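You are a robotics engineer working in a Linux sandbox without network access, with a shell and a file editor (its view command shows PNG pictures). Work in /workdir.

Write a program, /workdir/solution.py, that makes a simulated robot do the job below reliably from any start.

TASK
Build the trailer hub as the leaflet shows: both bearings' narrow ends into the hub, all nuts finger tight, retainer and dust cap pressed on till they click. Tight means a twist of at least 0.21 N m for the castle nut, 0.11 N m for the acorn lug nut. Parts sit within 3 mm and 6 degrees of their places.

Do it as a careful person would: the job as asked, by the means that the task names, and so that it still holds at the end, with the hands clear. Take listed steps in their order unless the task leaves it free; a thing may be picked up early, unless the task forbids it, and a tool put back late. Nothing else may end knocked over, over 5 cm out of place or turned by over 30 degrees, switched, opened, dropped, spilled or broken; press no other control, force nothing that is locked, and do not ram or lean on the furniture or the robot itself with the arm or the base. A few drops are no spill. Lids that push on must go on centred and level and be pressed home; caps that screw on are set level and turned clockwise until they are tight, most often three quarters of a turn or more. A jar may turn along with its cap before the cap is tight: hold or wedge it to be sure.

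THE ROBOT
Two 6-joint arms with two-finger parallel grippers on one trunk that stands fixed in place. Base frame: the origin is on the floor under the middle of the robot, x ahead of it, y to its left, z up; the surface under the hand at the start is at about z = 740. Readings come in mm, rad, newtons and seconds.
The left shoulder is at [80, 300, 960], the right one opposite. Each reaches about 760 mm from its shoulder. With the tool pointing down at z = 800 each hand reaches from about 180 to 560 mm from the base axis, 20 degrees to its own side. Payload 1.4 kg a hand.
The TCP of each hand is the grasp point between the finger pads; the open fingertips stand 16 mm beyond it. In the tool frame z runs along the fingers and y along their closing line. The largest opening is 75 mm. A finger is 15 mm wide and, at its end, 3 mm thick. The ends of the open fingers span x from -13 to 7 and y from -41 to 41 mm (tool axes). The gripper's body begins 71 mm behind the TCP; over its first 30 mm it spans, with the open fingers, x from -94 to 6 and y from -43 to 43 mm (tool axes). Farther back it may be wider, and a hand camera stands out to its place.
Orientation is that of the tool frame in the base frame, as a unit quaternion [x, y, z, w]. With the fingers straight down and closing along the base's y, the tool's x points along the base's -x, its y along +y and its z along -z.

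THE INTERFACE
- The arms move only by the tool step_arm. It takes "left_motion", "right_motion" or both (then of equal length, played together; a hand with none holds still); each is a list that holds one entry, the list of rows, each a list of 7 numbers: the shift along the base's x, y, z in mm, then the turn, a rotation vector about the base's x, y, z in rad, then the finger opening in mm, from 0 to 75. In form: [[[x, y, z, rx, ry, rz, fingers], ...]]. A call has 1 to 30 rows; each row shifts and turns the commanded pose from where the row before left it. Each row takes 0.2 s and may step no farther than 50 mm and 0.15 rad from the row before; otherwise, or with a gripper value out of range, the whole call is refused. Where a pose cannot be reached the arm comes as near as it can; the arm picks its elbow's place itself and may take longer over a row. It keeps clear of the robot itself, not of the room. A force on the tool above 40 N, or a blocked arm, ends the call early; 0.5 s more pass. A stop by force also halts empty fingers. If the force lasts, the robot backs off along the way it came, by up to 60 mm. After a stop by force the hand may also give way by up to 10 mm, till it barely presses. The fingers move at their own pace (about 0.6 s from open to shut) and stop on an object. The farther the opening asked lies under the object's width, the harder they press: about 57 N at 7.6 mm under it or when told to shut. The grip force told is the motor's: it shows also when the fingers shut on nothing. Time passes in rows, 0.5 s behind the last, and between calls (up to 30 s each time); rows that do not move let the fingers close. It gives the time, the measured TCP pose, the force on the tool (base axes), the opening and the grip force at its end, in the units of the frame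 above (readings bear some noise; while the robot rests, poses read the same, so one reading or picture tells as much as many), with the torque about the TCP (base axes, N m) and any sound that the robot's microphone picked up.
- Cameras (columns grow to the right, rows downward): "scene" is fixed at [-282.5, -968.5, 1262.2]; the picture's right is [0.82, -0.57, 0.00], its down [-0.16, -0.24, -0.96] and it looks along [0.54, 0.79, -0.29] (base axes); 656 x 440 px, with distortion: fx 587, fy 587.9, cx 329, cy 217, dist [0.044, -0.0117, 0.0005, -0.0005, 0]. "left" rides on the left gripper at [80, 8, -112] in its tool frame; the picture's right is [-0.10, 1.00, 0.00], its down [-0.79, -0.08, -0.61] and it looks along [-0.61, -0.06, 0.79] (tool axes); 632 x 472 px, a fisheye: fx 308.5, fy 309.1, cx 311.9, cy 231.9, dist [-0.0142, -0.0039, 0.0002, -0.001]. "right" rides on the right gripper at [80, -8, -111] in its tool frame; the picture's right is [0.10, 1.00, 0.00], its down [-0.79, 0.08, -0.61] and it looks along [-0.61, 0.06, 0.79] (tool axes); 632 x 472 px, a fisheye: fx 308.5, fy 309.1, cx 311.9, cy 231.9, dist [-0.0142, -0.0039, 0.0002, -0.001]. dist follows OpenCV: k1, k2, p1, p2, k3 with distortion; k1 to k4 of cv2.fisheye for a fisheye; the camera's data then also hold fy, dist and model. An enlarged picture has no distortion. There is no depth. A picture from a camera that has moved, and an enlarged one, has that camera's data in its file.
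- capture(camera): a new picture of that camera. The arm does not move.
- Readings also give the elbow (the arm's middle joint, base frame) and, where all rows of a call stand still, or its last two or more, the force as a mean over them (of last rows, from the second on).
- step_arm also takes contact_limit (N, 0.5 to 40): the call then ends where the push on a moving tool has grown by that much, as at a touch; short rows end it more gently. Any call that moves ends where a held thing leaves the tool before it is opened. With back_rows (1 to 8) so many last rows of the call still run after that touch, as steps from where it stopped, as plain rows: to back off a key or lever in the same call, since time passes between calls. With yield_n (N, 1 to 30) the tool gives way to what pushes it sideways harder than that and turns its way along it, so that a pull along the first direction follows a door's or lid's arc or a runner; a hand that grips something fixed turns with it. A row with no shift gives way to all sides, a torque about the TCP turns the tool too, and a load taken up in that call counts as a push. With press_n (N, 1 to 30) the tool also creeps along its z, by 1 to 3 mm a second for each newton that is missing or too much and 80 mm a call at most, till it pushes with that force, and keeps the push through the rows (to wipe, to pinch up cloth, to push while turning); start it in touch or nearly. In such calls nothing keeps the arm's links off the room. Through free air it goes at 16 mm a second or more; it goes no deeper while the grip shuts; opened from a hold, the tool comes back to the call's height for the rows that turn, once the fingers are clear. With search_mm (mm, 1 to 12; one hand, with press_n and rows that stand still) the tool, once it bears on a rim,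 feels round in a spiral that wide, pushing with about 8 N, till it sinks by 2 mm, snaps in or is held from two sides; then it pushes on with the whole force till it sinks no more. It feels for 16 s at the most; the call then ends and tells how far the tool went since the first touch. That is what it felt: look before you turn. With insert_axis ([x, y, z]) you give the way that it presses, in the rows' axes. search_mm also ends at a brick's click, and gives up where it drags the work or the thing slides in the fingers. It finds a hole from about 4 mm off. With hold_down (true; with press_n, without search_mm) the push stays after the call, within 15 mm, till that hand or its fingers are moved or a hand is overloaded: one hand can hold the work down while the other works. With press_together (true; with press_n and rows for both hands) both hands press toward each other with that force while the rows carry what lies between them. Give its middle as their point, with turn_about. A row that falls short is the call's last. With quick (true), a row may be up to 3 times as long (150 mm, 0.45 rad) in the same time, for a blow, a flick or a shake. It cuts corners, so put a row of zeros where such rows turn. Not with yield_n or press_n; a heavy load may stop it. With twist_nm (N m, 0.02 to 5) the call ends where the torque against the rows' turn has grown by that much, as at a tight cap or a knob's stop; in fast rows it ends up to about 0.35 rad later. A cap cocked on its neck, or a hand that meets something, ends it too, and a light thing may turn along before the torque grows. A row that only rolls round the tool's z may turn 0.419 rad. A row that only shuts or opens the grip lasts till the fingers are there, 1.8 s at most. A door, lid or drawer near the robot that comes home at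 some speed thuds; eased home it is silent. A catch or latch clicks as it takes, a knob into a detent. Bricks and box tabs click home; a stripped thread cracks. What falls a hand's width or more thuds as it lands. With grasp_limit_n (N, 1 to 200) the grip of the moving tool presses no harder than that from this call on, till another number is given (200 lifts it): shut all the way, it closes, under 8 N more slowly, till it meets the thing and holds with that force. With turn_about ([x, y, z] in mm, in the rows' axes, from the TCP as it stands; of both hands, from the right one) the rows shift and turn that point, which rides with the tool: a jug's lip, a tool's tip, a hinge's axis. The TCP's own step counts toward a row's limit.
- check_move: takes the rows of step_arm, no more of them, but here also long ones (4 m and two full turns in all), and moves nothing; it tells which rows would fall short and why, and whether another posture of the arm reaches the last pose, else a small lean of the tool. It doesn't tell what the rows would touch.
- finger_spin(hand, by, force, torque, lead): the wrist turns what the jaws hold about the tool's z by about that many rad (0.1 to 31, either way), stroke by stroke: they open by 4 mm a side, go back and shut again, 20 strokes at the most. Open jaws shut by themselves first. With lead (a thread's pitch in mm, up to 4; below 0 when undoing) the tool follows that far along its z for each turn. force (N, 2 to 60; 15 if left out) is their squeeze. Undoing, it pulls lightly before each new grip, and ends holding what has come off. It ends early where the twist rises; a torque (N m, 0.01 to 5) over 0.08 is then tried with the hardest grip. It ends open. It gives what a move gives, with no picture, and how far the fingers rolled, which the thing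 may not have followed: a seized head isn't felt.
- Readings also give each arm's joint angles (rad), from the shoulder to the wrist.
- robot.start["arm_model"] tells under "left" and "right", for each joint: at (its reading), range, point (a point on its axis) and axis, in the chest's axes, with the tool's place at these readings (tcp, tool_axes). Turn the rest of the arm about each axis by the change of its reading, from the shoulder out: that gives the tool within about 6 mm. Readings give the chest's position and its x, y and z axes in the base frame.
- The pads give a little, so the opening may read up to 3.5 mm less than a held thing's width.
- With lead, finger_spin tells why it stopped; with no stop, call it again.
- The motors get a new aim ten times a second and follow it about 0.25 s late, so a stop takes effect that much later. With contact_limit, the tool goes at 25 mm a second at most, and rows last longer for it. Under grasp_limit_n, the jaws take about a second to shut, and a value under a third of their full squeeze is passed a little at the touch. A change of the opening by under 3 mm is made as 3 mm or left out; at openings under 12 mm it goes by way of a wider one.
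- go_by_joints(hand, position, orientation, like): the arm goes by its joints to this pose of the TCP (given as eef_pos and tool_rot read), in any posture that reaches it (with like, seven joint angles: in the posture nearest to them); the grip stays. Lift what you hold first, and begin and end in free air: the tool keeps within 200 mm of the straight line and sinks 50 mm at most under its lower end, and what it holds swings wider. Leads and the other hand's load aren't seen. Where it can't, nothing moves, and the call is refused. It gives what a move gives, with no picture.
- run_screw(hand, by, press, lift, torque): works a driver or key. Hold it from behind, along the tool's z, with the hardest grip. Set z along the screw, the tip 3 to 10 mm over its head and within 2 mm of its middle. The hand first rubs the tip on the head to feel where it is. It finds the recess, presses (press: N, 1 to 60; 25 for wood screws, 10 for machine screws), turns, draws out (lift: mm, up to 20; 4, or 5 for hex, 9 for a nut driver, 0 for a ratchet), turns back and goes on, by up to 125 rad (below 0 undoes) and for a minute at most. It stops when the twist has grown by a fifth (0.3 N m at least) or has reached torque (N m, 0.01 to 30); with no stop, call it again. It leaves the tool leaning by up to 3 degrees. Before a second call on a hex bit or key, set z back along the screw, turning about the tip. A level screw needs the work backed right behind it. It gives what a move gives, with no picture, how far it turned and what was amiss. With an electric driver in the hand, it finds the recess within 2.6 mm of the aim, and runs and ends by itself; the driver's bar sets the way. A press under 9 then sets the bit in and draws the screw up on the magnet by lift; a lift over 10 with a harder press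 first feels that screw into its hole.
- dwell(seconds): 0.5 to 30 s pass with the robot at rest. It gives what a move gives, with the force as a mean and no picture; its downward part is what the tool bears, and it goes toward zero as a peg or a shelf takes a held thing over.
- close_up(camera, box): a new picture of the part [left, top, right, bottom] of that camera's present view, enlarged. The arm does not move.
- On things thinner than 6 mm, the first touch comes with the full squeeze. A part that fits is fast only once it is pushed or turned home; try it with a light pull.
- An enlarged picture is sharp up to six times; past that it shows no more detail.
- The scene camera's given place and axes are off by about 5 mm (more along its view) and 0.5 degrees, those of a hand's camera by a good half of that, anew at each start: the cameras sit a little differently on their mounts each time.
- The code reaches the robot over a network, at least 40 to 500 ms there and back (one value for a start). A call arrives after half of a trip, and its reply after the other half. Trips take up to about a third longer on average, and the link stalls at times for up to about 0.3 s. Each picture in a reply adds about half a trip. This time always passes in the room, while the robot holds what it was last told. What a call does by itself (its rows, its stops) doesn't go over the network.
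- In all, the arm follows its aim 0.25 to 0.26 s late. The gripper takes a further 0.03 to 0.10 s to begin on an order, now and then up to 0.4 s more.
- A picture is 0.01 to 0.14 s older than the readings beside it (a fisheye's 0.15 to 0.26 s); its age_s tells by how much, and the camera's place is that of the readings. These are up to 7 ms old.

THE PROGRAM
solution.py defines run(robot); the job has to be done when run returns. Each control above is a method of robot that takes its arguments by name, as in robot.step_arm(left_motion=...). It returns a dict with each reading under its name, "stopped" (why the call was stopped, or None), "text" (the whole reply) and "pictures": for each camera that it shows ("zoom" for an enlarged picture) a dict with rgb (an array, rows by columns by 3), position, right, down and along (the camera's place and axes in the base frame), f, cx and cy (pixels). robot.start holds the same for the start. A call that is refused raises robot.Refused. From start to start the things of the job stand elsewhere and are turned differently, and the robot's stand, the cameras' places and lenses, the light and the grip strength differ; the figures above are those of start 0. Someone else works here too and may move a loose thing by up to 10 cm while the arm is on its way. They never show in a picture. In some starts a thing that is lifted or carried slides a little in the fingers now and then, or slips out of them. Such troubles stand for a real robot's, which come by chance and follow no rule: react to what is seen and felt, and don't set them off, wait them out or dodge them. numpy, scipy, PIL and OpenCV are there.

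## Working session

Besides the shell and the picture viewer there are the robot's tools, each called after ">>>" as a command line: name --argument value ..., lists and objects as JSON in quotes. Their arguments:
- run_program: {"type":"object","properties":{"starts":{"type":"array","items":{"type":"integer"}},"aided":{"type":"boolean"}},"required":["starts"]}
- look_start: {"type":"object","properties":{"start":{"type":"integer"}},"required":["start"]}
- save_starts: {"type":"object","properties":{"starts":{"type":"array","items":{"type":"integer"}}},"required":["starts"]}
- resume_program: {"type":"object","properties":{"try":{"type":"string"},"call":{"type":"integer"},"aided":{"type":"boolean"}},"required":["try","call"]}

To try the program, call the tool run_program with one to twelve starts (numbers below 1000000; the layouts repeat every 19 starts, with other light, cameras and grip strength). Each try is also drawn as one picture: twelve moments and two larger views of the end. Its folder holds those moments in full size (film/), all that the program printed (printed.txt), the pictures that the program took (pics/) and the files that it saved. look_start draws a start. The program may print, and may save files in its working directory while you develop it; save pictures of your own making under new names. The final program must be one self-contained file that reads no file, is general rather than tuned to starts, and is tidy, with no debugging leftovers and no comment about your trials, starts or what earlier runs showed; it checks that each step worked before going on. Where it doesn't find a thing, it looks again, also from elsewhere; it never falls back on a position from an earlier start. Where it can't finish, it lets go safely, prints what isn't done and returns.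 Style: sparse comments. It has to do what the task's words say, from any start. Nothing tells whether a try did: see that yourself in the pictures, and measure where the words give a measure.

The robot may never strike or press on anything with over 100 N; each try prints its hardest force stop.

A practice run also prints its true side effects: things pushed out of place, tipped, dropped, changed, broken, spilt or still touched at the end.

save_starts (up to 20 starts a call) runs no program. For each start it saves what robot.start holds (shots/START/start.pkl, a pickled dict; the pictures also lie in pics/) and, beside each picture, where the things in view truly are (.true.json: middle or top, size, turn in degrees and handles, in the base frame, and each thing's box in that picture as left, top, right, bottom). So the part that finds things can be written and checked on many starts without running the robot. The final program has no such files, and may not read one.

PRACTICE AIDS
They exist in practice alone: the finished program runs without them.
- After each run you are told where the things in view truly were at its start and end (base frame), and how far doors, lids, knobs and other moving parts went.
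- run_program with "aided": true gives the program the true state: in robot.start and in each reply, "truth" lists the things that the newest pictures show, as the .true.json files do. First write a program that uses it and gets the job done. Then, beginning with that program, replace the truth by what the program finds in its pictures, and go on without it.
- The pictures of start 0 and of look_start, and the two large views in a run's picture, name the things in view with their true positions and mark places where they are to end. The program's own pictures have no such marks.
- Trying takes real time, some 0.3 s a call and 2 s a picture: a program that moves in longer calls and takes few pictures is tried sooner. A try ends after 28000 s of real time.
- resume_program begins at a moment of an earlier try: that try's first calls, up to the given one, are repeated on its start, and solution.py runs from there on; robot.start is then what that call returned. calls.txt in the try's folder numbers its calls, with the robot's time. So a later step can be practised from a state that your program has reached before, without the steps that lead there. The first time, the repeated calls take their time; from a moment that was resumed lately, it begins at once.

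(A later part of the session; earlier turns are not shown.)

```bash
cd /workdir && cat src/1_geometry.py src/2_shapes.py
```

```text
"""Builds the trailer hub on its spindle with two arms and their hand cameras."""
import itertools
import math

import cv2
import numpy as np
from scipy.optimize import least_squares
from scipy.spatial import ConvexHull
from scipy.spatial.transform import Rotation

cv2.setNumThreads(1)
X, Y, Z = np.eye(3)
DEGREE = np.pi / 180
TABLE = 740.0
from devtools import log, trace  #dev


def unit(v):
    return v / (np.linalg.norm(v, axis=-1, keepdims=True) + 1e-12)


def turn(vector):
    return Rotation.from_rotvec(vector).as_matrix()


def rotvec(matrix):
    return Rotation.from_matrix(matrix).as_rotvec()


def angle(a, b):
    return float(np.arccos(np.clip(unit(a) @ unit(b), -1, 1)))


def swing(a, b):
    """The least turn that takes direction a to direction b."""
    axis = np.cross(a, b)
    if np.linalg.norm(axis) < 1e-9:
        axis = np.cross(a, X if abs(unit(a)[0]) < 0.9 else Y)
    return turn(unit(axis) * angle(a, b))


class Pose:
    def __init__(self, p=(0, 0, 0), R=None):
        self.p = np.array(p, float)
        self.R = np.eye(3) if R is None else np.array(R, float)

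    def __matmul__(self, other):
        if isinstance(other, Pose):
            return Pose(self.p + self.R @ other.p, self.R @ other.R)
        return np.asarray(other, float) @ self.R.T + self.p

    @property
    def inv(self):
        return Pose(-self.R.T @ self.p, self.R.T)

    @property
    def axis(self):
        return self.R[:, 2]

    def shifted(self, d):
        return Pose(self.p + d, self.R)

    def turned(self, R, about=None):
        about = self.p if about is None else about
        return Pose(about + R @ (self.p - about), R @ self.R)


# ---------------------------------------------------------------- shapes

class Lathe:
    """A surface of revolution; the profile (r, z) runs with the solid on its left."""

    def __init__(self, profile, at=(0, 0), faint=(), step=2.0, solid=True):
        self.at, self.solid = np.array([*at, 0.0]), solid
        profile = np.array(profile, float)
        self.a, self.b = profile[:-1], profile[1:]
        along = unit(self.b - self.a)
        self.normal = np.c_[along[:, 1], -along[:, 0]]
        closed = np.allclose(profile[0], profile[-1])
        rings = []
        for i, (r, z) in enumerate(profile[:-1] if closed else profile):
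            if r > 0:
                before = self.normal[i - 1 if i or closed else 0]
                after = self.normal[min(i, len(along) - 1)]
                count = int(np.clip(2 * np.pi * r / step, 12, 90))
                for t in np.arange(count) * 2 * np.pi / count:
                    rings.append([r, z, np.cos(t), np.sin(t), *before, *after, i not in faint])
        self.rings = np.array(rings)
        walls = [(i, (k + 0.5) / n) for i, length in enumerate(np.linalg.norm(self.b - self.a, axis=1))
                 for n in [int(round(length / step))] for k in range(n) if abs(self.normal[i, 0]) > 0.2]
        self.wall = np.array([[*(self.a[i] + s * (self.b[i] - self.a[i])), *self.normal[i]]
                              for i, s in walls]).reshape(-1, 4)

    def edges(self, eye):
        eye = eye - self.at
        r, z, c, s, r1, z1, r2, z2, sharp = self.rings.T
        out, up = eye[0] * c + eye[1] * s - r, eye[2] - z
        front1, front2 = r1 * out + z1 * up > 0, r2 * out + z2 * up > 0
        keep = (front1 != front2) | ((sharp > 0) & front1)
        points, tangents = [np.c_[r * c, r * s, z][keep]], [np.c_[-s, c, 0 * s][keep]]
        r, z, nr, nz = self.wall.T
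        cos = (r - nz / nr * (eye[2] - z)) / (np.hypot(*eye[:2]) + 1e-9)
        keep = (abs(cos) < 0.97) & (nr > 0)
        for sign in (1, -1):
            t = np.arctan2(eye[1], eye[0]) + sign * np.arccos(cos[keep])
            c, s = np.cos(t), np.sin(t)
            points.append(np.c_[(r[keep] + 0.01) * c, (r[keep] + 0.01) * s, z[keep]])
            tangents.append(np.c_[-nz[keep] * c, -nz[keep] * s, nr[keep]])
        return np.vstack(points) + self.at, np.vstack(tangents)

    def hides(self, points, eye):
        if not self.solid:
            return np.zeros(len(points), bool)
        p, d = (points - self.at)[:, None], unit(eye - points)[:, None]
        nr, nz = self.normal.T
        level = abs(nr) < 1e-6
        gap = (self.normal * self.a).sum(1) - nz * p[..., 2]
        rate = nz * d[..., 2]
        qa = nr ** 2 * (d[..., :2] ** 2).sum(-1) - rate ** 2
        qb = nr ** 2 * (p[..., :2] * d[..., :2]).sum(-1) + gap * rate
        qc = nr ** 2 * (p[..., :2] ** 2).sum(-1) - gap ** 2
        root = qb ** 2 - qa * qc
        hidden = np.zeros(len(points), bool)
        span = self.b - self.a
        with np.errstate(all="ignore"):
            for sign in (1, -1):
                t = np.where(level, gap / rate, (sign * np.sqrt(root) - qb) / qa)
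                r = np.hypot(p[..., 0] + t * d[..., 0], p[..., 1] + t * d[..., 1]) - self.a[:, 0]
                z = p[..., 2] + t * d[..., 2] - self.a[:, 1]
                s = (r * span[:, 0] + z * span[:, 1]) / (span ** 2).sum(1)
                hidden |= ((t > 0.4) & (s >= 0) & (s <= 1) & (abs(r * nr + z * nz) < 0.05)).any(1)
        return hidden


class Block:
    """A convex solid given by its corners."""

    def __init__(self, corners, step=2.0, solid=True, drawn=True):
        corners = np.array(corners, float)
        hull = ConvexHull(corners)
        self.corners, self.solid = corners, solid
        self.planes = np.unique(hull.equations.round(5), axis=0)
        samples = []
        for i, face in enumerate(hull.simplices if drawn else []):
            for k, j in enumerate(hull.neighbors[i]):
                n1, n2 = hull.equations[i, :3], hull.equations[j, :3]
                if j > i and n1 @ n2 < 0.999:
                    a, b = corners[np.delete(face, k)]
                    n = int(np.linalg.norm(b - a) / step)
                    samples += [[*(a + (m + 0.5) / n * (b - a)), *unit(b - a), *n1, *n2] for m in range(n)]
        self.samples = np.array(samples).reshape(-1, 4, 3)

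    def edges(self, eye):
        p, tangent, n1, n2 = self.samples.transpose(1, 0, 2)
        keep = (((eye - p) * n1).sum(1) > 0) | (((eye - p) * n2).sum(1) > 0)
        return p[keep], tangent[keep]

    def hides(self, points, eye, margin=-0.05):
        if not self.solid:
            return np.zeros(len(points), bool)
        height = points @ self.planes[:, :3].T + self.planes[:, 3] - margin
        rate = (eye - points) @ self.planes[:, :3].T + 1e-9
        t = -height / rate
        return np.where(rate < 0, t, 0).max(1).clip(0) < np.where(rate > 0, t, 1).min(1).clip(None, 1)


class Squashed:
    def __init__(self, piece, scale):
        self.piece, self.scale = piece, np.array(scale)

    def edges(self, eye):
        points, tangents = self.piece.edges(eye / self.scale)
        return points * self.scale, unit(tangents * self.scale)

    def hides(self, points, eye):
        return self.piece.hides(points / self.scale, eye / self.scale)


def prism(outline, z0, z1, at=(0, 0), **kw):
    return Block([(x + at[0], y + at[1], z) for x, y in outline for z in (z0, z1)], **kw)


def polygon(radius, n, phase=0.0):
    return [(radius * np.cos(t), radius * np.sin(t)) for t in phase + np.arange(n) * 2 * np.pi / n]


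def rectangle(a, b):
    return [(a, b), (-a, b), (-a, -b), (a, -b)]


def outline_of(shape, pose, eye, others=()):
    """The edge points and tangents of a shape that can be seen from eye, in the shape's frame."""
    local = pose.inv @ eye
    points, tangents = map(np.vstack, zip(*(piece.edges(local) for piece in shape)))
    for pieces, where in [(shape, pose), *others]:
        into, seen_from = where.inv @ pose, where.inv @ eye
        for piece in pieces:
            keep = ~piece.hides(into @ points, seen_from)
            points, tangents = points[keep], tangents[keep]
    return points, tangents


SEAL = [Lathe([(20.3, 0), (25, 0), (25, 9.6), (22, 9.6), (20.3, 9.6), (19.3, 8.6), (19.3, 1), (20.3, 0)], faint=(5, 6))]
BEARING = [Lathe([(13.95, 0), (21.5, 0), (21.5, 2), (19.5, 2), (17.6, 13), (18.05, 13), (18.05, 14.5), (13.95, 14.5),
                  (12.9, 13.5), (12.9, 1), (13.95, 0)], faint=(3, 4, 5))]
WASHER = [Lathe([(10, 0), (18.5, 0), (18.5, 3), (10, 3), (10, 0)])]
RETAINER = [Lathe([(17.5, 0), (20, 0), (20, 14), (19.65, 14.4), (10, 14.4), (10, 13), (17.5, 13), (17.5, 0)], faint=(2, 5, 6))]
CAP = [Lathe([(23, 0), (24.5, 0), (24.5, 4), (27.5, 4), (27.5, 5.2), (24.5, 5.2), (24.5, 29.7), (23.3, 33.7),
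              (11.85, 36), (0, 36)], faint=(2, 3, 6))]
CASTLE = [prism(polygon(16.5, 6), 0, 12.5, step=1.2), prism(polygon(11.7, 6), 12.4, 12.5, step=1.2, solid=False),
          *(Block([turn((k + 0.5) * np.pi / 3 * Z) @ [x, y, z] for x in (11.5, 13.9) for y in (-3.9, 3.9)
                   for z in (12.5, 16.3)], step=3.8) for k in range(6))]
LUG = [Lathe([(6.6, 6), (6.6, 0.9), (7.5, 0), (9.9, 0), (10.4, 0.5), (10.4, 6), (6.6, 6)], faint=(0, 4), step=1.5),
       prism(polygon(10.9, 6), 6.6, 27.2, step=1.2),
       Lathe([(9.3, 27.2), (8.8, 29.4), (7.5, 31.4), (5.4, 33), (2.9, 34), (0, 34.3)], faint=(1, 2, 3, 4), step=1.5)]
STUDS = np.array([(x, y, 70.5) for x, y in polygon(57.15, 5)])
HUB = [Lathe([(14.6, 0), (29, 0), (29, 44.3), (71.9, 44.3), (71.9, 52.4), (28.9, 52.4), (28.9, 60.8), (28.9, 75),
              (24.8, 75), (24.8, 68.5), (22, 68.5), (22, 60.2), (14.6, 60.2), (14.6, 0)], faint=(0, 2, 5), step=2.5),
       *(Lathe([(6.1, 52.4), (6.1, 69.5), (5.1, 70.5), (0, 70.5)], at=stud[:2], faint=(1, 2)) for stud in STUDS)]
STAND = [prism(rectangle(60, 75), 9.9, 10, step=4), prism(rectangle(60, 75), 0, 9.9, drawn=False),
         prism(rectangle(22, 22), 10, 46, drawn=False), prism(rectangle(38.3, 38.3), 48.5, 48.7, step=4),
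         Lathe([(23.2, 52), (23.2, 57.5), (19.1, 57.5), (19.1, 68), (12.45, 68), (12.45, 130.9), (9.35, 130.9),
                (9.35, 148.3), (8.35, 149.3), (0, 149.3)], faint=(0, 7)),
         *(Lathe([(5.1, 14.6), (0, 14.6)], at=xy, step=3) for xy in rectangle(49.3, 64.3))]


def fingers(opening):
    tip = [(x, y, 16) for x in (-4.5, 6.3) for y in (-0.1, 2.87)]
    root = [(x, y, -4) for x in (-24, 6.3) for y in (0.2, 6.35)]
    rest = [(x, y, -70) for x in (-80, 6.3) for y in (1.5, 20)]
    return [Block([(x, side * (opening / 2 + y), z) for x, y, z in corners], step=0.8, drawn=drawn)
            for side in (1, -1) for corners, drawn in ((tip + root, True), (root + rest, False))]
```

```bash
cd /workdir && cat src/3_pictures.py src/4_arm.py
```

```text
# ---------------------------------------------------------------- pictures

class Picture:
    """A picture with its camera at pose (x right, y down, z along the view)."""

    def __init__(self, data, pose):
        self.rgb, self.pose = np.ascontiguousarray(data["rgb"]), pose
        self.f = np.array([data["f"], data.get("fy", data["f"])])
        self.centre = np.array([data["cx"], data["cy"]])
        self.dist = data["dist"] if data.get("model") == "fisheye" else None

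    def project(self, points):
        v = self.pose.inv @ points
        if self.dist is None:
            return self.centre + self.f * v[..., :2] / np.maximum(v[..., 2:], 1e-3)
        r = np.hypot(v[..., 0], v[..., 1]) + 1e-9
        t = np.arctan2(r, v[..., 2])
        k = self.dist
        t = np.where(t < 1.05, t * (1 + t * t * (k[0] + t * t * (k[1] + t * t * (k[2] + t * t * k[3])))), 9)
        return self.centre + self.f * v[..., :2] * (t / r)[..., None]

    def sample(self, points, grain):
        """The colours at an array of points about grain mm apart, and where they are known."""
        uv = self.project(points).astype(np.float32)
        shrink = grain * self.f[0] / np.linalg.norm(points[len(points) // 2, points.shape[1] // 2] - self.pose.p)
        rgb = cv2.GaussianBlur(self.rgb, (0, 0), 0.45 * shrink) if shrink > 1.3 else self.rgb
        known = ((uv > 1) & (uv < np.array(rgb.shape[1::-1]) - 2)).all(-1)
        return cv2.remap(rgb, uv, None, cv2.INTER_LINEAR, borderMode=cv2.BORDER_REPLICATE), known


class Patch:
    """The part of a picture round a point, seen squarely, at grain mm a pixel."""

    def __init__(self, picture, point, half, grain):
        eye = picture.pose.p
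        self.pose = Pose(eye, swing(picture.pose.axis, point - eye) @ picture.pose.R)
        distance = np.linalg.norm(point - eye)
        self.grain, self.f, self.half = grain, distance / grain, int(half / grain)
        u, v = np.meshgrid(*2 * [np.arange(-self.half, self.half + 1) * grain])
        self.rgb, self.known = picture.sample(self.pose @ np.dstack([u, v, 0 * u + distance]), grain)
        tone = cv2.GaussianBlur(np.log(self.rgb.astype(np.float32) + 20), (0, 0), 0.8)
        gx, gy = (cv2.Sobel(tone, -1, i, 1 - i, scale=1 / 8) for i in (1, 0))
        self.tensor = np.dstack([(a * b).sum(2) for a, b in ((gx, gx), (gx, gy), (gy, gy))])
        self.tensor *= self.known[..., None]

    def project(self, points, tangents):
        v, t = self.pose.inv @ points, tangents @ self.pose.R
        xy = v[:, :2] / v[:, 2:]
        along = unit(t[:, :2] - xy * t[:, 2:])
        return self.half + self.f * xy, np.c_[-along[:, 1], along[:, 0]], v

    def covers(self, uv):
        i = np.clip(uv.round().astype(int), 0, 2 * self.half)
        return self.known[i[:, 1], i[:, 0]] & (abs(uv - self.half).max(1) < self.half - 1)

    @staticmethod
    def across(tensor, nx, ny):
        xx, xy, yy = np.moveaxis(tensor, -1, 0)
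        energy = xx * nx * nx + 2 * xy * nx * ny + yy * ny * ny
        return np.sqrt(np.maximum(energy - 4 * (xx + yy - energy), 0))

    def profiles(self, uv, normal, offsets):
        at = (uv[:, None] + normal[:, None] * offsets[:, None]).astype(np.float32)
        return self.across(cv2.remap(self.tensor, at, None, cv2.INTER_LINEAR), normal[:, :1], normal[:, 1:])

    def responses(self):
        if not hasattr(self, "maps"):
            t = np.arange(12) * np.pi / 12
            self.maps = np.array([cv2.GaussianBlur(edginess(self.across(self.tensor, np.cos(a), np.sin(a)), 0.05),
                                                   (0, 0), 0.8) for a in t], np.float32)
        return self.maps


def edginess(strength, half=0.03):
    return strength ** 2 / (strength ** 2 + half ** 2)


def search(patch, shape, pose, reach, others=(), count=1, samples=150):
    """Slide a shape across the patch by up to reach mm; gives the best (score, pose) pairs."""
    points, tangents = outline_of(shape, pose, patch.pose.p, others)
    if len(points) < 12:
        return []
    pick = np.linspace(0, len(points) - 1, min(samples, len(points))).astype(int)
    uv, normal, _ = patch.project(pose @ points[pick], tangents[pick] @ pose.R.T)
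    n = max(1, int(reach / patch.grain))
    bins = np.round(np.arctan2(normal[:, 1], normal[:, 0]) / np.pi * 12).astype(int) % 12
    maps, total = patch.responses(), np.zeros((2 * n + 1, 2 * n + 1), np.float32)
    for (u, v), b in zip(uv.round().astype(int).tolist(), bins):
        u0, v0 = max(0, n - u), max(0, n - v)
        part = maps[b, max(0, v - n):max(0, v + n + 1), max(0, u - n):max(0, u + n + 1)]
        total[v0:v0 + part.shape[0], u0:u0 + part.shape[1]] += part
    peaks = np.argwhere(total == cv2.dilate(total, np.ones((5, 5))))
    peaks = peaks[np.argsort(-total[tuple(peaks.T)])[:count]]
    scale = (patch.pose.inv @ pose.p)[2] / patch.f
    return [(total[v, u] / len(pick), pose.shifted(patch.pose.R @ [u - n, v - n, 0] * scale)) for v, u in peaks]


def refine(patch, shape, pose, prior, slack, others=(), reaches=(5, 4, 3, 2, 2)):
    """Pull a shape's edges onto those of the patch, held to prior within slack (mm, rad)."""
    stiff = np.repeat(1 / np.array(slack, float) ** 2, 3)
    points, tangents = outline_of(shape, pose, patch.pose.p, others)
    if len(points) < 12:
        return pose
    for reach in reaches:
        uv, normal, v = patch.project(pose @ points, tangents @ pose.R.T)
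        offsets = np.arange(-reach - 1, reach + 1.1, 0.5)
        g = patch.profiles(uv, normal, offsets)
        left, mid, right = g[:, :-2], g[:, 1:-1], g[:, 2:]
        shift = offsets[1:-1] + 0.25 * (left - right) / np.minimum(left - 2 * mid + right, -1e-9)
        worth = edginess(mid) * ((mid > left) & (mid >= right))
        shift = np.where(worth > 0, shift, 99)
        push = patch.f / v[:, 2:] * np.c_[normal, -(normal * v[:, :2]).sum(1) / v[:, 2]] @ patch.pose.R.T
        J = np.c_[push, np.cross(points @ pose.R.T, push)]
        off = np.r_[pose.p - prior.p, rotvec(pose.R @ prior.R.T)]
        step = np.zeros(6)
        for width in (0.7 * reach, 0.5 * reach, 0.4 * reach):
            w = worth * np.exp(-0.5 * ((shift - (J @ step)[:, None]) / width) ** 2)
            w /= (w.sum(1, keepdims=True) + 0.15) * (2 * width) ** 2
            step = np.linalg.solve(J.T * w.sum(1) @ J + np.diag(stiff), J.T @ (w * shift).sum(1) - stiff * off)
        pose = Pose(pose.p + step[:3], turn(step[3:]) @ pose.R)
    return pose


def match(patch, shape, pose, others=()):
    """The share of a shape's visible edges that lie on edges of the patch, and their number."""
    points, tangents = outline_of(shape, pose, patch.pose.p, others)
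    uv, normal, _ = patch.project(pose @ points, tangents @ pose.R.T)
    inside = patch.covers(uv)
    if inside.sum() < 12:
        return 0.0, 0
    g = patch.profiles(uv[inside], normal[inside], np.arange(-2, 2.1, 0.5))
    peak = g[:, 2:-2].max(1)
    return float((edginess(peak) * (peak >= g.max(1) * 0.97)).mean()), int(inside.sum())


def locate(picture, kind, guesses, reach, slack, others=(), tries=3):
    """The pose near one of the guesses at which a kind of thing best fits the picture, and how well."""
    middle = kind.middle * Z
    coarse = Patch(picture, guesses[0] @ middle, kind.span + reach + 4, 2.4 * kind.grain)
    hits = [(score, pose, guess) for guess in guesses
            for score, pose in search(coarse, kind.shape, guess, reach, others, count=2)]
    best, fine = (None, 0.0), None
    for _, pose, guess in sorted(hits, key=lambda hit: -hit[0])[:tries]:
        prior = Pose(pose.p, guess.R)
        pose = refine(coarse, kind.shape, pose, prior, slack, others, (4, 3, 2, 2))
        if fine is None or np.linalg.norm(pose.p - anchor) > 4:
            fine, anchor = Patch(picture, pose @ middle, kind.span + 8, kind.grain), pose.p
        pose = refine(fine, kind.shape, pose, prior, slack, others, (4, 3, 2))
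        score = match(fine, kind.shape, pose, others)[0]
        if score > best[1]:
            best = pose, score
            shown = fine  #dev
    if best[0] is not None: trace(kind.name, shown, [(kind.shape, best[0], others)], best[1])  #dev
    return best


# ---------------------------------------------------------------- arms

DOWN = np.diag([-1.0, 1, -1])
PINCH = np.array([1.0, 0, 11])
LOWEST = np.array([-2.58, -1.53, 0.04, -1.53, 0.04, -2.05])
HIGHEST = np.array([3.01, 2.05, 3.05, 1.53, 3.10, 2.05])
STIFFNESS = np.array([75, 75, 75, 20, 10, 10])
FRICTION = np.array([6, 21, 18, 13, 11.5, 12]) / 1000
SAG = np.array([0, 2, 3, 0, 0, 0]) / 1000
LINKS = np.array([[0, 0, 0], [20, 0, 0], [0, 0, 264], [245, 0, 60], [74, 0, 0], [0, 0, 0]])
AXES = (2, 1, 1, 1, 2, 0)


class Trouble(Exception):
    """A step did not go as meant and has to be taken up anew."""


def about(axis, a):
    R, i, j = np.zeros(np.shape(a) + (3, 3)), (axis + 1) % 3, (axis + 2) % 3
    R[..., axis, axis], R[..., j, i], R[..., i, j] = 1, np.sin(a), -np.sin(a)
    R[..., i, i] = R[..., j, j] = np.cos(a)
    return R


def shoulder(side):
    return np.array([60, 300 * side, 960.0])


def senses(side):
    return np.array([-side, 1, 1, 1, side, -side])


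def frames(side, q):
    """The place and axes of each joint and, last, of the tool; q may hold many postures."""
    turns = (q - np.array([0, 0, 1, 0, 1, 0]) * np.pi / 2) * senses(side)
    chain = [(shoulder(side), np.eye(3))]
    for k, (link, axis) in enumerate(zip(LINKS, AXES)):
        p, R = chain[-1]
        chain.append((p + R @ link, R @ about(axis, turns[..., k])))
    p, R = chain[-1]
    return chain[1:] + [(p + R @ [166.3, 0, -44], R @ about(1, np.pi / 2))]


def forward(side, q):
    return Pose(*frames(side, q)[-1])


def jacobian(side, q, point):
    joints = frames(side, q)[:6]
    axes = np.array([R[:, axis] * sense for (_, R), axis, sense in zip(joints, AXES, senses(side))])
    return np.hstack([np.cross(axes, point - np.array([p for p, _ in joints])), axes]).T


def inverse(side, pose):
    """The joint angles for a tool pose; out of reach, the elbow's angle falls below its range."""
    w = pose @ [-44, 0, -166.3] - shoulder(side)
    yaw = math.atan2(w[1], w[0])
    M = about(2, -yaw) @ pose.R @ about(1, -np.pi / 2)
    pitch = math.atan2(-M[2, 0], M[0, 0])
    x, z = math.hypot(w[0], w[1]) - 20 - 74 * math.cos(pitch), w[2] + 74 * math.sin(pitch)
    forearm = math.hypot(245, 60)
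    cos = (x * x + z * z - 264 ** 2 - forearm ** 2) / (2 * 264 * forearm)
    bend = math.acos(max(cos, -1)) if cos < 1 else -math.acosh(cos)
    lift = math.atan2(x, z) - math.atan2(forearm * math.sin(bend), 264 + forearm * math.cos(bend))
    elbow = bend + math.atan2(60, 245)
    return np.array([-side * yaw, lift, elbow, pitch - lift - elbow + np.pi / 2,
                     side * math.asin(np.clip(M[1, 0], -1, 1)) + np.pi / 2, -side * math.atan2(-M[1, 2], M[1, 1])])


def ease(q):
    """How far a posture is from the joints' stops, the stretched elbow and the folded wrist."""
    low, high = np.maximum(LOWEST, [-9, -9, 0.42, -9, 0.3, -9]), np.minimum(HIGHEST, [9, 9, 9, 9, 2.84, 9])
    return np.minimum(q - low, high - q).min(-1)


def tool_axes(heading, lean):
    """Pointing down and, by lean, out toward heading; the camera stays behind."""
    return about(2, heading) @ about(1, -lean) @ DOWN


def between(a, b, step=25.0):
    d, r = b.p - a.p, rotvec(b.R @ a.R.T)
    n = int(max(np.linalg.norm(d) / step, np.linalg.norm(r) / 0.12)) + 1
    return [Pose(a.p + t * d, turn(t * r) @ a.R) for t in np.arange(1, n + 1) / n]


def camera_of(data):
    u, _, v = np.linalg.svd(np.array([data["right"], data["down"], data["along"]]).T)
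    return Pose(data["position"], u @ v)


class Hand:
    """One arm with its gripper and camera. Its aims lead the joints by as much as friction holds them back."""

    def __init__(self, robot, name):
        self.robot, self.name, self.side = robot, name, 1 if name == "left" else -1
        self.reply, self.lens = robot.start, robot.start["pictures"][name]
        self.read = np.delete(self.reply[name + "_joint angles"], 2)
        self.offsets, self.load = np.zeros(6), 0.0
        self.mount = self.given = forward(self.side, self.read).inv @ camera_of(self.lens)
        self.aim, self.adrift = self.read, True
        self.opening, self.held, self.hold = 75.0, None, None

    @property
    def q(self):
        return self.read + self.offsets

    @property
    def pose(self):
        return forward(self.side, self.q)

    @property
    def width(self):
        return self.reply[self.name + "_gripper_width"]

    @property
    def force(self):
        return np.array(self.reply[self.name + "_ft_force"])

    def balanced(self, q, force=np.zeros(3), point=PINCH):
        """The aim at which the arm rests at a posture with its load, and bears on a point with a force."""
        tool = forward(self.side, q)
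        torque = jacobian(self.side, q, tool @ point)[:3].T @ force
        if self.held:
            torque += jacobian(self.side, q, tool @ self.hold @ (self.held.kind.middle * Z))[2] * self.load
        return q - self.offsets - SAG + torque / 1000 / STIFFNESS

    def call(self, control, **arguments):
        self.reply = getattr(self.robot, control)(**arguments)
        self.read = np.delete(self.reply[self.name + "_joint angles"], 2)
        return self.reply

    def send(self, aims, **options):
        rows, a = [], forward(self.side, self.aim)
        for aim in aims:
            b = forward(self.side, aim)
            d, r = b.p - a.p, rotvec(b.R @ a.R.T)
            n = int(max(np.linalg.norm(d) / 49, np.linalg.norm(r) / 0.148)) + 1
            rows += [[*(d / n).tolist(), *(r / n).tolist(), float(self.opening)]] * n
            a = b
        for k in range(0, len(rows), 30):
            self.call("step_arm", **{self.name + "_motion": [rows[k:k + 30]]}, **options)
            if self.reply["stopped"]:
                self.aim, self.adrift = self.read, True
                raise Trouble(self.reply["stopped"])
        self.aim = np.array(aims[-1])

    def anchor(self):
        """In free air, make the commanded pose known again."""
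        if self.adrift:
            aim = self.balanced(self.q)
            pose = forward(self.side, aim)
            self.call("go_by_joints", hand=self.name, position=pose.p.tolist(),
                      orientation=Rotation.from_matrix(pose.R).as_quat().tolist(), like=np.insert(aim, 2, 0).tolist())
            self.aim, self.adrift = aim, False

    def follow(self, postures, rest=1, **options):
        last, way, aims = self.q, np.zeros(6), []
        for q in postures:
            moves = abs(q - last) > 0.0015
            way, last = np.where(moves, np.sign(q - last), way), np.where(moves, q, last)
            aims.append(np.clip(self.balanced(q) + way * FRICTION, LOWEST, HIGHEST))
        self.send(aims + aims[-1:] * rest, **options)

    def line(self, goal, step=25.0, **options):
        postures = [inverse(self.side, pose) for pose in between(self.pose, goal, step)]
        if ease(np.array(postures)).min() < -0.1:
            raise Trouble("out of reach")
        self.follow(postures, **options)

    def settle(self, goal, point=PINCH, weights=(1, 1, 0.5), rounds=5):
        """Trim the pose with as few joints as will do, for each that moves stops a little astray."""
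        scale, extra = np.array([*weights, 45, 45, 25]), np.zeros(6)
        for _ in range(rounds):
            pose = self.pose
            miss = scale * np.r_[goal @ point - pose @ point, rotvec(goal.R @ pose.R.T)]
            J = scale[:, None] * jacobian(self.side, self.q, pose @ point)
            best = (miss @ miss - 0.15, np.zeros(6))
            for used in itertools.product((0, 1), repeat=6):
                step = np.linalg.lstsq(J * used, miss, rcond=None)[0]
                scatter = (J * used * (0.0013 + 0.08 * abs(step))) ** 2
                best = min(best, (((miss - J @ step) ** 2).sum() + scatter.sum(), step), key=lambda b: b[0])
            step = best[1]
            log('   settle', miss, step * 1e3)  #dev
            if abs(step).max() < 1e-6:
                return
            q = self.q + step
            self.send([self.balanced(q) + extra + FRICTION * np.tanh(step / 0.002)] * 2)
            extra = np.clip(extra + np.where(abs(step) > 0.002, 0.6 * (q - self.q), 0), -0.012, 0.012)

    def push(self, force, point=PINCH, rest=2, toward=None):
        """Bear on something with a force, at the present pose or on the way to another."""
        q = self.q if toward is None else inverse(self.side, toward)
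        J = jacobian(self.side, q, forward(self.side, q) @ point)
        give = np.linalg.solve(J, np.r_[unit(force), 0, 0, 0])
        self.send([self.balanced(q, force, point) + FRICTION * np.tanh(give / 0.0007)] * rest)

    def relax(self):
        self.send([self.balanced(self.q)])

    def grip(self, opening, squeeze=200):
        self.opening = float(np.clip(opening, 0, 75))
        self.send([self.aim] * 3, grasp_limit_n=squeeze)

    @property
    def eye(self):
        return self.pose @ self.mount

    def look(self, *spots):
        """A picture: the whole view, or enlarged to take in the spots (point, radius)."""
        if spots:
            view, corners = Picture(self.lens, self.eye), []
            for point, radius in spots:
                half = view.f[0] * radius / np.linalg.norm(point - view.pose.p)
                corners += [view.project(point) + half, view.project(point) - half]
            size = np.array(view.rgb.shape[1::-1])
            low = np.clip(np.min(corners, 0), 0, size - 60)
            box = [*low, *np.clip(np.max(corners, 0), low + 60, size)]
        if spots and max(box[2] - box[0], box[3] - box[1]) < 380:
            reply = self.robot.close_up(camera=self.name, box=[int(b) for b in box])
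        else:
            reply = self.robot.capture(camera=self.name)
        data = reply["pictures"].get("zoom") or reply["pictures"][self.name]
        self.read = inverse(self.side, camera_of(data) @ self.given.inv)
        import devtools; devtools.keep(dict(data=data, side=self.side, read=self.read, offsets=self.offsets, mount=(self.mount.p, self.mount.R), width=self.width, truth=reply.get('truth'), t=self.reply['time_s'])); self.truth = reply.get('truth')  #dev
        return Picture(data, self.eye)
```

```bash
cd /workdir && cat src/5_room.py src/6_job.py src/7_skills.py
```

```text
# ---------------------------------------------------------------- things and free room

class Kind:
    def __init__(self, name, shape, radius, height, width=None, pinch=6.0, sides=0, grain=0.25):
        self.name, self.shape, self.radius, self.height = name, shape, radius, height
        self.width, self.pinch, self.sides, self.grain = width or 2 * radius, pinch, sides, grain
        self.middle, self.span = height / 2, math.hypot(radius, height / 2)

    def spins(self, pose):
        """The poses that look different when the thing is turned about its axis."""
        return [pose @ Pose(R=about(2, a)) for a in (np.arange(6) * np.pi / 3 / self.sides if self.sides else [0.0])]


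def upended(shape, height):
    return [Lathe(np.vstack([piece.a, piece.b[-1:]])[::-1] * [1, -1] + [0, height], faint=(5, 6, 7))
            for piece in shape]


seal = Kind("grease seal", SEAL, 25, 9.6)
inner = Kind("inner bearing", BEARING, 21.5, 14.5, width=41)
outer = Kind("outer bearing", upended(BEARING, 14.5), 21.5, 14.5, pinch=13)
hub = Kind("hub", HUB, 72, 75, width=57.8, pinch=63, sides=5, grain=0.45)
washer = Kind("washer", WASHER, 18.5, 3, pinch=3)
castle = Kind("castle nut", CASTLE, 16.5, 16.3, width=28.6, pinch=8, sides=6, grain=0.2)
retainer = Kind("retainer", RETAINER, 20, 14.4, pinch=10)
cap = Kind("dust cap", CAP, 27.5, 36, width=49, pinch=20)
lug = Kind("lug nut", LUG, 10.9, 34.3, width=18.9, pinch=20, sides=6, grain=0.2)
stand = Kind("stand", STAND, 96, 149.3, grain=0.5)


class Thing:
    def __init__(self, kind, pose):
        self.kind, self.pose = kind, pose

    @property
    def centre(self):
        return self.pose @ (self.kind.middle * Z)

    def solids(self):
        kind, axis = self.kind, self.pose.axis
        if kind is stand:
            yaw = math.atan2(self.pose.R[1, 0], self.pose.R[0, 0])
            return [solid(self.pose.p, 0, 12, (60, 75), yaw), solid(self.pose.p, 0, 52, (24, 24), yaw),
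                    solid(self.pose.p + 45 * Z, 0, 7, (39, 39), yaw), solid(self.pose.p, 23.2, 58),
                    solid(self.pose.p, 19.1, 68), solid(self.pose.p, 12.5, 131), solid(self.pose.p, 9.4, 149.3)]
        if kind is hub:
            return [solid(self.pose.p, 29, 75), solid(self.pose.p + 44 * Z, 72, 9),
                    *(solid(p - 18 * Z, 6.5, 18) for p in self.pose @ STUDS)]
        level = math.hypot(*axis[:2])
        rise = kind.middle * abs(axis[2]) + kind.radius * level
        if level > 0.8:
            return [solid(self.centre - rise * Z, 0, 2 * rise, (kind.middle, kind.radius), math.atan2(axis[1], axis[0]))]
        return [solid(self.centre - rise * Z, kind.radius + kind.middle * level / 2, 2 * rise)]


def solid(foot, radius, height, half=(0, 0), yaw=0.0):
    """An upright box with rounded corners."""
    return [*foot[:2], math.cos(yaw), math.sin(yaw), *half, radius, foot[2], foot[2] + height]


def gaps(balls, solids):
    """The least room between each set of balls (x, y, z, radius) and the solids or the table."""
    x, y, z, radius = np.moveaxis(balls[..., None].astype(np.float32), -2, 0)
    cx, cy, c, s, a, b, r, z0, z1 = np.array(solids, np.float32).T
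    u, v = abs((x - cx) * c + (y - cy) * s) - a, abs((y - cy) * c - (x - cx) * s) - b
    out = np.hypot(u.clip(0), v.clip(0)) + np.maximum(u, v).clip(None, 0) - r
    over = np.maximum(z0 - z, z - z1)
    distance = np.hypot(out.clip(0), over.clip(0)) + np.maximum(out, over).clip(None, 0)
    return (distance - radius).min((-1, -2))


def gripper_balls(side, opening):
    rows = ((14.8, -6.5, 3, 1.5), (8, -11, 3, 2.2), (0, -17, 4, 2.9), (-12, -26, 4, 4.5), (-27, -38, 4, 6.5),
            (-45, -58, 4, 8.5), (-62, -84, 5, 10))
    return np.array([(x, way * (opening / 2 + r), z, r) for z, back, n, r in rows
                     for x in np.linspace(back, 6.3 - r, n) for way in (1, -1)]
                    + [(x, y, -80, 9) for x in np.linspace(-85, -3, 6) for y in np.linspace(-34, 34, 7)]
                    + [(-44, 0, -112, 34), (-44, 0, -166, 42), (80, 8 * side, -111, 19)]
                    + [(x, 4 * side, -111, 8) for x in (5, 25, 45)])


def part_balls(kind, hold):
    rings = [(29, 0), (29, 30), (72, 48), (50, 48)] if kind is hub else [(kind.radius, 0), (kind.radius, kind.height)]
    points = [(x, y, z) for radius, z in rings for x, y in polygon(radius, 14 if kind is hub else 8)]
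    return np.c_[hold @ (points + [(0, 0, 0)]), np.zeros(len(points) + 1)]


def arm_balls(side, postures, tool):
    chain = frames(side, np.atleast_2d(postures))
    (elbow, _), (wrist, _), (p, R) = chain[2], chain[3], chain[-1]
    forearm = elbow[:, None] + np.linspace(0, 1, 6)[:, None] * (wrist - elbow)[:, None]
    points = np.concatenate([p[:, None] + tool[:, :3] @ R.transpose(0, 2, 1), forearm], 1)
    return np.dstack([points, np.tile(np.r_[tool[:, 3], [45] * 6], (len(points), 1))])


def sweep(corners, step=0.05):
    """Postures along straight joint moves from corner to corner."""
    return np.vstack([np.linspace(a, b, int(abs((b - a) * [2, 2, 2, 1, 1, 1]).max() / step) + 2)[1:]
                      for a, b in zip(corners, corners[1:])])


# ---------------------------------------------------------------- the workplace

class Bench:
    """What is known of the table, and the moves that go by it."""

    def __init__(self, robot):
        self.left, self.right = self.hands = Hand(robot, "left"), Hand(robot, "right")
        self.things, self.mounted, self.stand, self.sightings = [], [], None, []
        self.fixtures = [solid([0, 0, 0], 0, TABLE, (2000, 2000)), solid([0, 0, 0], 0, 900, (150, 420)),
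                         solid([0, 0, 0], 70, 1600)]
        self.random = np.random.default_rng(0)
        import devtools; devtools.D.clock = lambda: max(h.reply['time_s'] for h in self.hands)  #dev

    def solids(self, hand, skip=()):
        other = self.right if hand is self.left else self.left
        balls = arm_balls(other.side, other.q, np.array([(0, 0, -10, 50), (-44, 0, -85, 75), (-44, 0, -166, 45),
                                                         (70, 0, -111, 30)]))[0]
        things = [t for t in self.things + self.mounted + [self.stand] if t and t not in skip and t is not hand.held]
        return (self.fixtures + [s for thing in things for s in thing.solids()]
                + [solid(ball[:3] - ball[3] * Z, ball[3], 2 * ball[3]) for ball in balls])

    def room(self, hand, postures, opening=None, skip=(), laden=True):
        tool = gripper_balls(hand.side, max(hand.opening, hand.width) if opening is None else opening)
        if laden and hand.held:
            tool = np.vstack([tool, part_balls(hand.held.kind, hand.hold)])
        balls, solids = arm_balls(hand.side, postures, tool), np.array(self.solids(hand, skip))
        low, high = (balls[..., :3] - balls[..., 3:]).min((0, 1)), (balls[..., :3] + balls[..., 3:]).max((0, 1))
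        size = (np.hypot(solids[:, 4], solids[:, 5]) + solids[:, 6] + 40)[:, None]
        near = ((solids[:, :2] + size > low[:2]) & (solids[:, :2] - size < high[:2])).all(1) & (solids[:, 8] > low[2] - 40)
        near[0] = True
        return gaps(balls, solids[near]).clip(None, 40)

    def travel(self, hand, goal):
        """Go to a pose by a way that keeps well clear of everything."""
        start, end = hand.q, inverse(hand.side, goal)
        ends = self.room(hand, [start, end]) - 2
        best = None
        for attempt in range(400):
            lifts = [[0, -0.15, -0.1, 0.25, 0, 0] * self.random.uniform(0, 1 + attempt / 20, 6)
                     + self.random.normal(0, min(attempt / 500, 0.3), 6) for _ in range(2)]
            share = self.random.uniform(0, 0.35)
            corners = [start, start + share * (end - start) + lifts[0], end + share * (start - end) + lifts[1], end]
            path = sweep(corners if attempt else [start, end])
            if (best is None or len(path) < len(best)) and ease(path).min() > min(0, ease(start), ease(end)) - 0.01:
                tips = frames(hand.side, path)[-1][0]
                need = np.minimum(*(e + 0.2 * np.linalg.norm(tips - p, axis=1)
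                                    for e, p in zip(ends, (hand.pose.p, goal.p)))).clip(None, 30)
                if (self.room(hand, path) >= need).all():
                    best, last = path, min(attempt * 2, attempt + 10) if best is None else last
            if best is not None and attempt >= last:
                log('  travel', hand.name, goal.p, 'attempts', attempt, 'n', len(best))  #dev
                hand.anchor()
                stride = 1 if hand.held and hand.held.kind is hub else 2
                return hand.follow(best[::-stride][::-1], rest=2)
        raise Trouble("no free way")

    def viewpoint(self, hand, point, distance, slant, heading=None, off=20 * DEGREE):
        """The tool pose that shows a point from a distance, slant away from the vertical."""
        if heading is None:
            heading = math.atan2(*(point - shoulder(hand.side))[1::-1])
        R = tool_axes(heading, slant - off)
        return Pose(point - distance * tool_axes(heading, slant)[:, 2] - R @ hand.mount.p, R)

    def usable(self, hand, pose, room=25):
        q = inverse(hand.side, pose)
        return ease(q) > 0.03 and self.room(hand, q)[0] > room

    def fix_camera(self, hand, pictures):
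        """Find where the camera truly sits from the fingertips, which stay put while the table passes."""
        rgb = np.median([picture.rgb for picture in pictures], 0).astype(np.uint8)
        kind = Kind("fingers", fingers(75), 45, 10, grain=0.3)
        guesses = [Pose(unit(hand.mount.p) * depth) for depth in np.arange(-14, 14.1, 2)]
        pose, score = locate(Picture({**hand.lens, "rgb": rgb}, hand.mount), kind, guesses, 10, (5, 0.002), tries=5)
        log('camera', hand.name, pose.p, score)  #dev
        hand.mount = pose.inv @ hand.mount

    def sight_stand(self, hand, picture, reach=8, others=()):
        depths = np.arange(-reach, reach + 1, 8) * 0.75
        ray = unit(self.stand.centre - picture.pose.p)
        pose, score = locate(picture, stand, [self.stand.pose.shifted(ray * d) for d in depths], reach, (8, 0.04), others)
        if score > 0.3:
            self.sightings.append((hand, hand.read, hand.pose.inv @ pose))
            return pose

    def calibrate(self):
        """Fit the joints' offsets and the stand's place to all sightings of the stand."""
        def place(x):
            return Pose(x[12:15], about(2, x[15]))

        def misfit(x):
            parts = [x[:12] / 0.02, [(x[14] - TABLE) / 0.5]]
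            for hand, read, seen in self.sightings:
                pose = forward(hand.side, read + (x[:6] if hand is self.left else x[6:12])) @ seen
                parts += [(pose @ (90 * Z) - place(x) @ (90 * Z)) / 1.5, rotvec(pose.R @ place(x).R.T) / 0.006]
            return np.concatenate(parts)

        R = self.stand.pose.R
        fit = least_squares(misfit, np.r_[self.left.offsets, self.right.offsets, self.stand.pose.p,
                                          math.atan2(R[1, 0], R[0, 0])], loss="soft_l1", x_scale="jac")
        self.left.offsets, self.right.offsets, self.stand.pose = fit.x[:6], fit.x[6:12], place(fit.x)
        log('calibrate', np.degrees(fit.x[:12]), fit.x[12:15], np.degrees(fit.x[15]), 'rms', np.sqrt((fit.fun[13:].reshape(-1, 6) ** 2).mean(0)))  #dev

    def study_stand(self, hand, count):
        seen = []
        for _ in range(count):
            poses = [self.viewpoint(hand, self.stand.centre, self.random.uniform(230, 330 if hand is self.left else 450),
                                    self.random.uniform(18, 60) * DEGREE, self.random.uniform(-1.8, 1.8))
                     for _ in range(150)]
            poses = [pose for pose in poses if pose.p[2] > 925 and self.usable(hand, pose)][:20]
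            if poses:
                goal = max(poses, key=lambda pose: min([np.linalg.norm((inverse(hand.side, pose) - q) * [1, 2, 2, 1, 1, 0.4])
                                                        for q in seen] or [-np.linalg.norm(pose.p - hand.pose.p)]))
                self.travel(hand, goal)
                picture = hand.look((self.stand.centre, 135))
                if self.sight_stand(hand, picture, 32 if len(seen) < 2 else 16, [(fingers(hand.width), hand.pose)]):
                    seen.append(hand.q)
                    self.calibrate()


# ---------------------------------------------------------------- taking and setting down

def tip_depth(lean):
    return 5.3 * math.cos(lean) + max(6 * math.sin(lean), -9.5 * math.sin(lean))


class Handling(Bench):
    def grasps(self, thing, leans):
        """(lean, tool pose) pairs with the jaws square to the thing's sides."""
        kind, pose = thing.kind, thing.pose
        for lean in leans:
            if kind is lug and pose.axis[2] < 0.6:
                heading = math.atan2(pose.axis[1], pose.axis[0])
                rest = swing(np.array([math.cos(heading), math.sin(heading), 0]), pose.axis)
                axes, point = [rest @ tool_axes(heading + a, lean) for a in (0, np.pi)], pose @ (kind.pinch * Z)
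            else:
                step = 60 if kind.sides == 6 else 20
                axes = [pose.R @ tool_axes(a * DEGREE, lean) for a in range(0, 360, step)]
                point = pose @ (max(kind.pinch, tip_depth(lean) + 2 if kind is not washer else 0) * Z)
            for R in axes:
                yield lean, Pose(point - R @ PINCH, R)

    def rate_grasp(self, hand, thing, tool, gape):
        postures = np.array([inverse(hand.side, tool.shifted(h * Z)) for h in (0, 12, 25, 45)])
        if ease(postures).min() < 0.03:
            return None
        room = self.room(hand, postures, thing.kind.width + gape, skip=[thing], laden=False)
        return room

    def see(self, hand, thing, picture, reach=8):
        others = [(fingers(hand.width), hand.pose)]
        ray = unit(thing.centre - picture.pose.p)
        guesses = [g.shifted(ray * d) for g in thing.kind.spins(thing.pose) for d in (0, -8, 8)]
        pose, score = locate(picture, thing.kind, guesses, reach, (4, 0.06), others)
        log('  see', thing.kind.name, pose.p - thing.pose.p, 'z', pose.p[2], 'tilt', angle(pose.axis, Z) / DEGREE, score)  #dev
        return pose if score > 0.3 else None

    def feel(self, hand, picture):
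        """Measure anew how the held thing sits in the fingers."""
        kind = hand.held.kind
        if kind is seal:
            squash = hand.width / 50
            kind = Kind(kind.name, [Squashed(SEAL[0], (1.3 - 0.3 * squash, squash, 1))], 27, kind.height)
            across = unit(np.cross(hand.hold.axis, np.cross(Y, hand.hold.axis)))
            hand.hold = Pose(hand.hold.p, np.c_[np.cross(across, hand.hold.axis), across, hand.hold.axis])
        guess = hand.pose @ hand.hold
        pose, score = locate(picture, kind, kind.spins(guess) if kind is hub else [guess], 5, (3, 0.08), [(fingers(hand.width), hand.pose)])
        hold = hand.pose.inv @ pose
        log('  feel', kind.name, hold.p - hand.hold.p, rotvec(swing(hand.hold.axis, hold.axis)) / DEGREE, score, 'w', hand.width)  #dev
        if score < 0.27:
            raise Trouble("lost " + kind.name)
        hand.hold = hold

    def take(self, hand, thing, tool, gape=16, squeeze=200):
        kind = thing.kind
        hold = tool.inv @ thing.pose
        hand.opening = min(75, kind.width + gape)
        self.travel(hand, tool.shifted(45 * Z))
        for height, reach in ((45, 20), (14, 6)):
            if height < 45:
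                hand.line(tool.shifted(height * Z), rest=2)
            pose = self.see(hand, thing, hand.look((thing.centre, kind.span + reach + 12)), reach)
            if pose is None:
                raise Trouble("lost " + kind.name)
            if not kind.sides:
                pose = Pose(pose.p, swing(thing.pose.axis, pose.axis) @ thing.pose.R)
            else:
                pose = min((pose @ Pose(R=about(2, 2 * np.pi * k / kind.sides)) for k in range(kind.sides)), key=lambda p: angle(p.R[:, 0], thing.pose.R[:, 0]))
            thing.pose = pose
            tool = pose @ hold.inv
        hand.line(tool.shifted(2 * Z), step=6, rest=2)
        hand.settle(tool, weights=(1, 1, 1), rounds=3)
        before = hand.pose
        hand.grip(38 if kind is seal else 0, squeeze)
        hand.held, hand.hold = thing, hand.pose.inv @ thing.pose
        log('  gripped', kind.name, 'w', hand.width, hand.reply[hand.name + '_gripper_force'], 'miss', before.inv @ tool.p, 'moved', before.inv @ hand.pose.p)  #dev
        hand.line(hand.pose.shifted(40 * Z), step=12, rest=2)
        log('  lifted w', hand.width, hand.force)  #dev

    def placings(self, hand, hold, base, heights, kind):
        """Tool poses that set a held thing on an axis, each with its postures at these heights."""
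        for heading in np.arange(0, 360, 10) * DEGREE:
            part = base @ Pose(R=about(2, heading))
            postures = np.array([inverse(hand.side, part @ Pose(h * Z) @ hold.inv) for h in heights])
            if ease(postures).min() > 0.05:
                yield part, postures

    def align(self, hand, sight, spot, height, tolerance=0.5):
        for _ in range(5):
            kind = hand.held.kind
            picture = hand.look((hand.pose @ hand.hold @ (kind.middle * Z), kind.span + 10), spot)
            self.feel(hand, picture)
            part = hand.pose @ hand.hold
            target = sight(picture, [(fingers(hand.width), hand.pose), (kind.shape, part)])
            miss, tilt = target.inv @ part.p - height * Z, angle(part.axis, target.axis)
            log('  align', miss, tilt / DEGREE)  #dev
            if np.linalg.norm(miss[:2]) < tolerance and abs(miss[2]) < 1.5 and tilt < 1.3 * DEGREE:
                break
            goal = Pose(target @ (height * Z), swing(part.axis, target.axis) @ part.R) @ hand.hold.inv
            near = np.linalg.norm(miss) < 3 and tilt < 2 * DEGREE
            if not near:
                hand.line(goal, step=10, rest=2)
            hand.settle(goal, hand.hold.p)
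            if near:
                break
        return target

    def lower(self, hand, target, height, step=4):
        part = hand.pose @ hand.hold
        goal = Pose(target @ (height * Z), part.R) @ hand.hold.inv
        hand.line(goal, step=step, rest=2)
        now = target.inv @ (hand.pose @ hand.hold.p)
        log('  lower to', height, 'at', now, 'F', hand.force, 'w', hand.width, hand.reply.get('sound'), [l for l in hand.reply['text'].split('\n') if 'sound' in l or 'micro' in l])  #dev
        return now[2]
```

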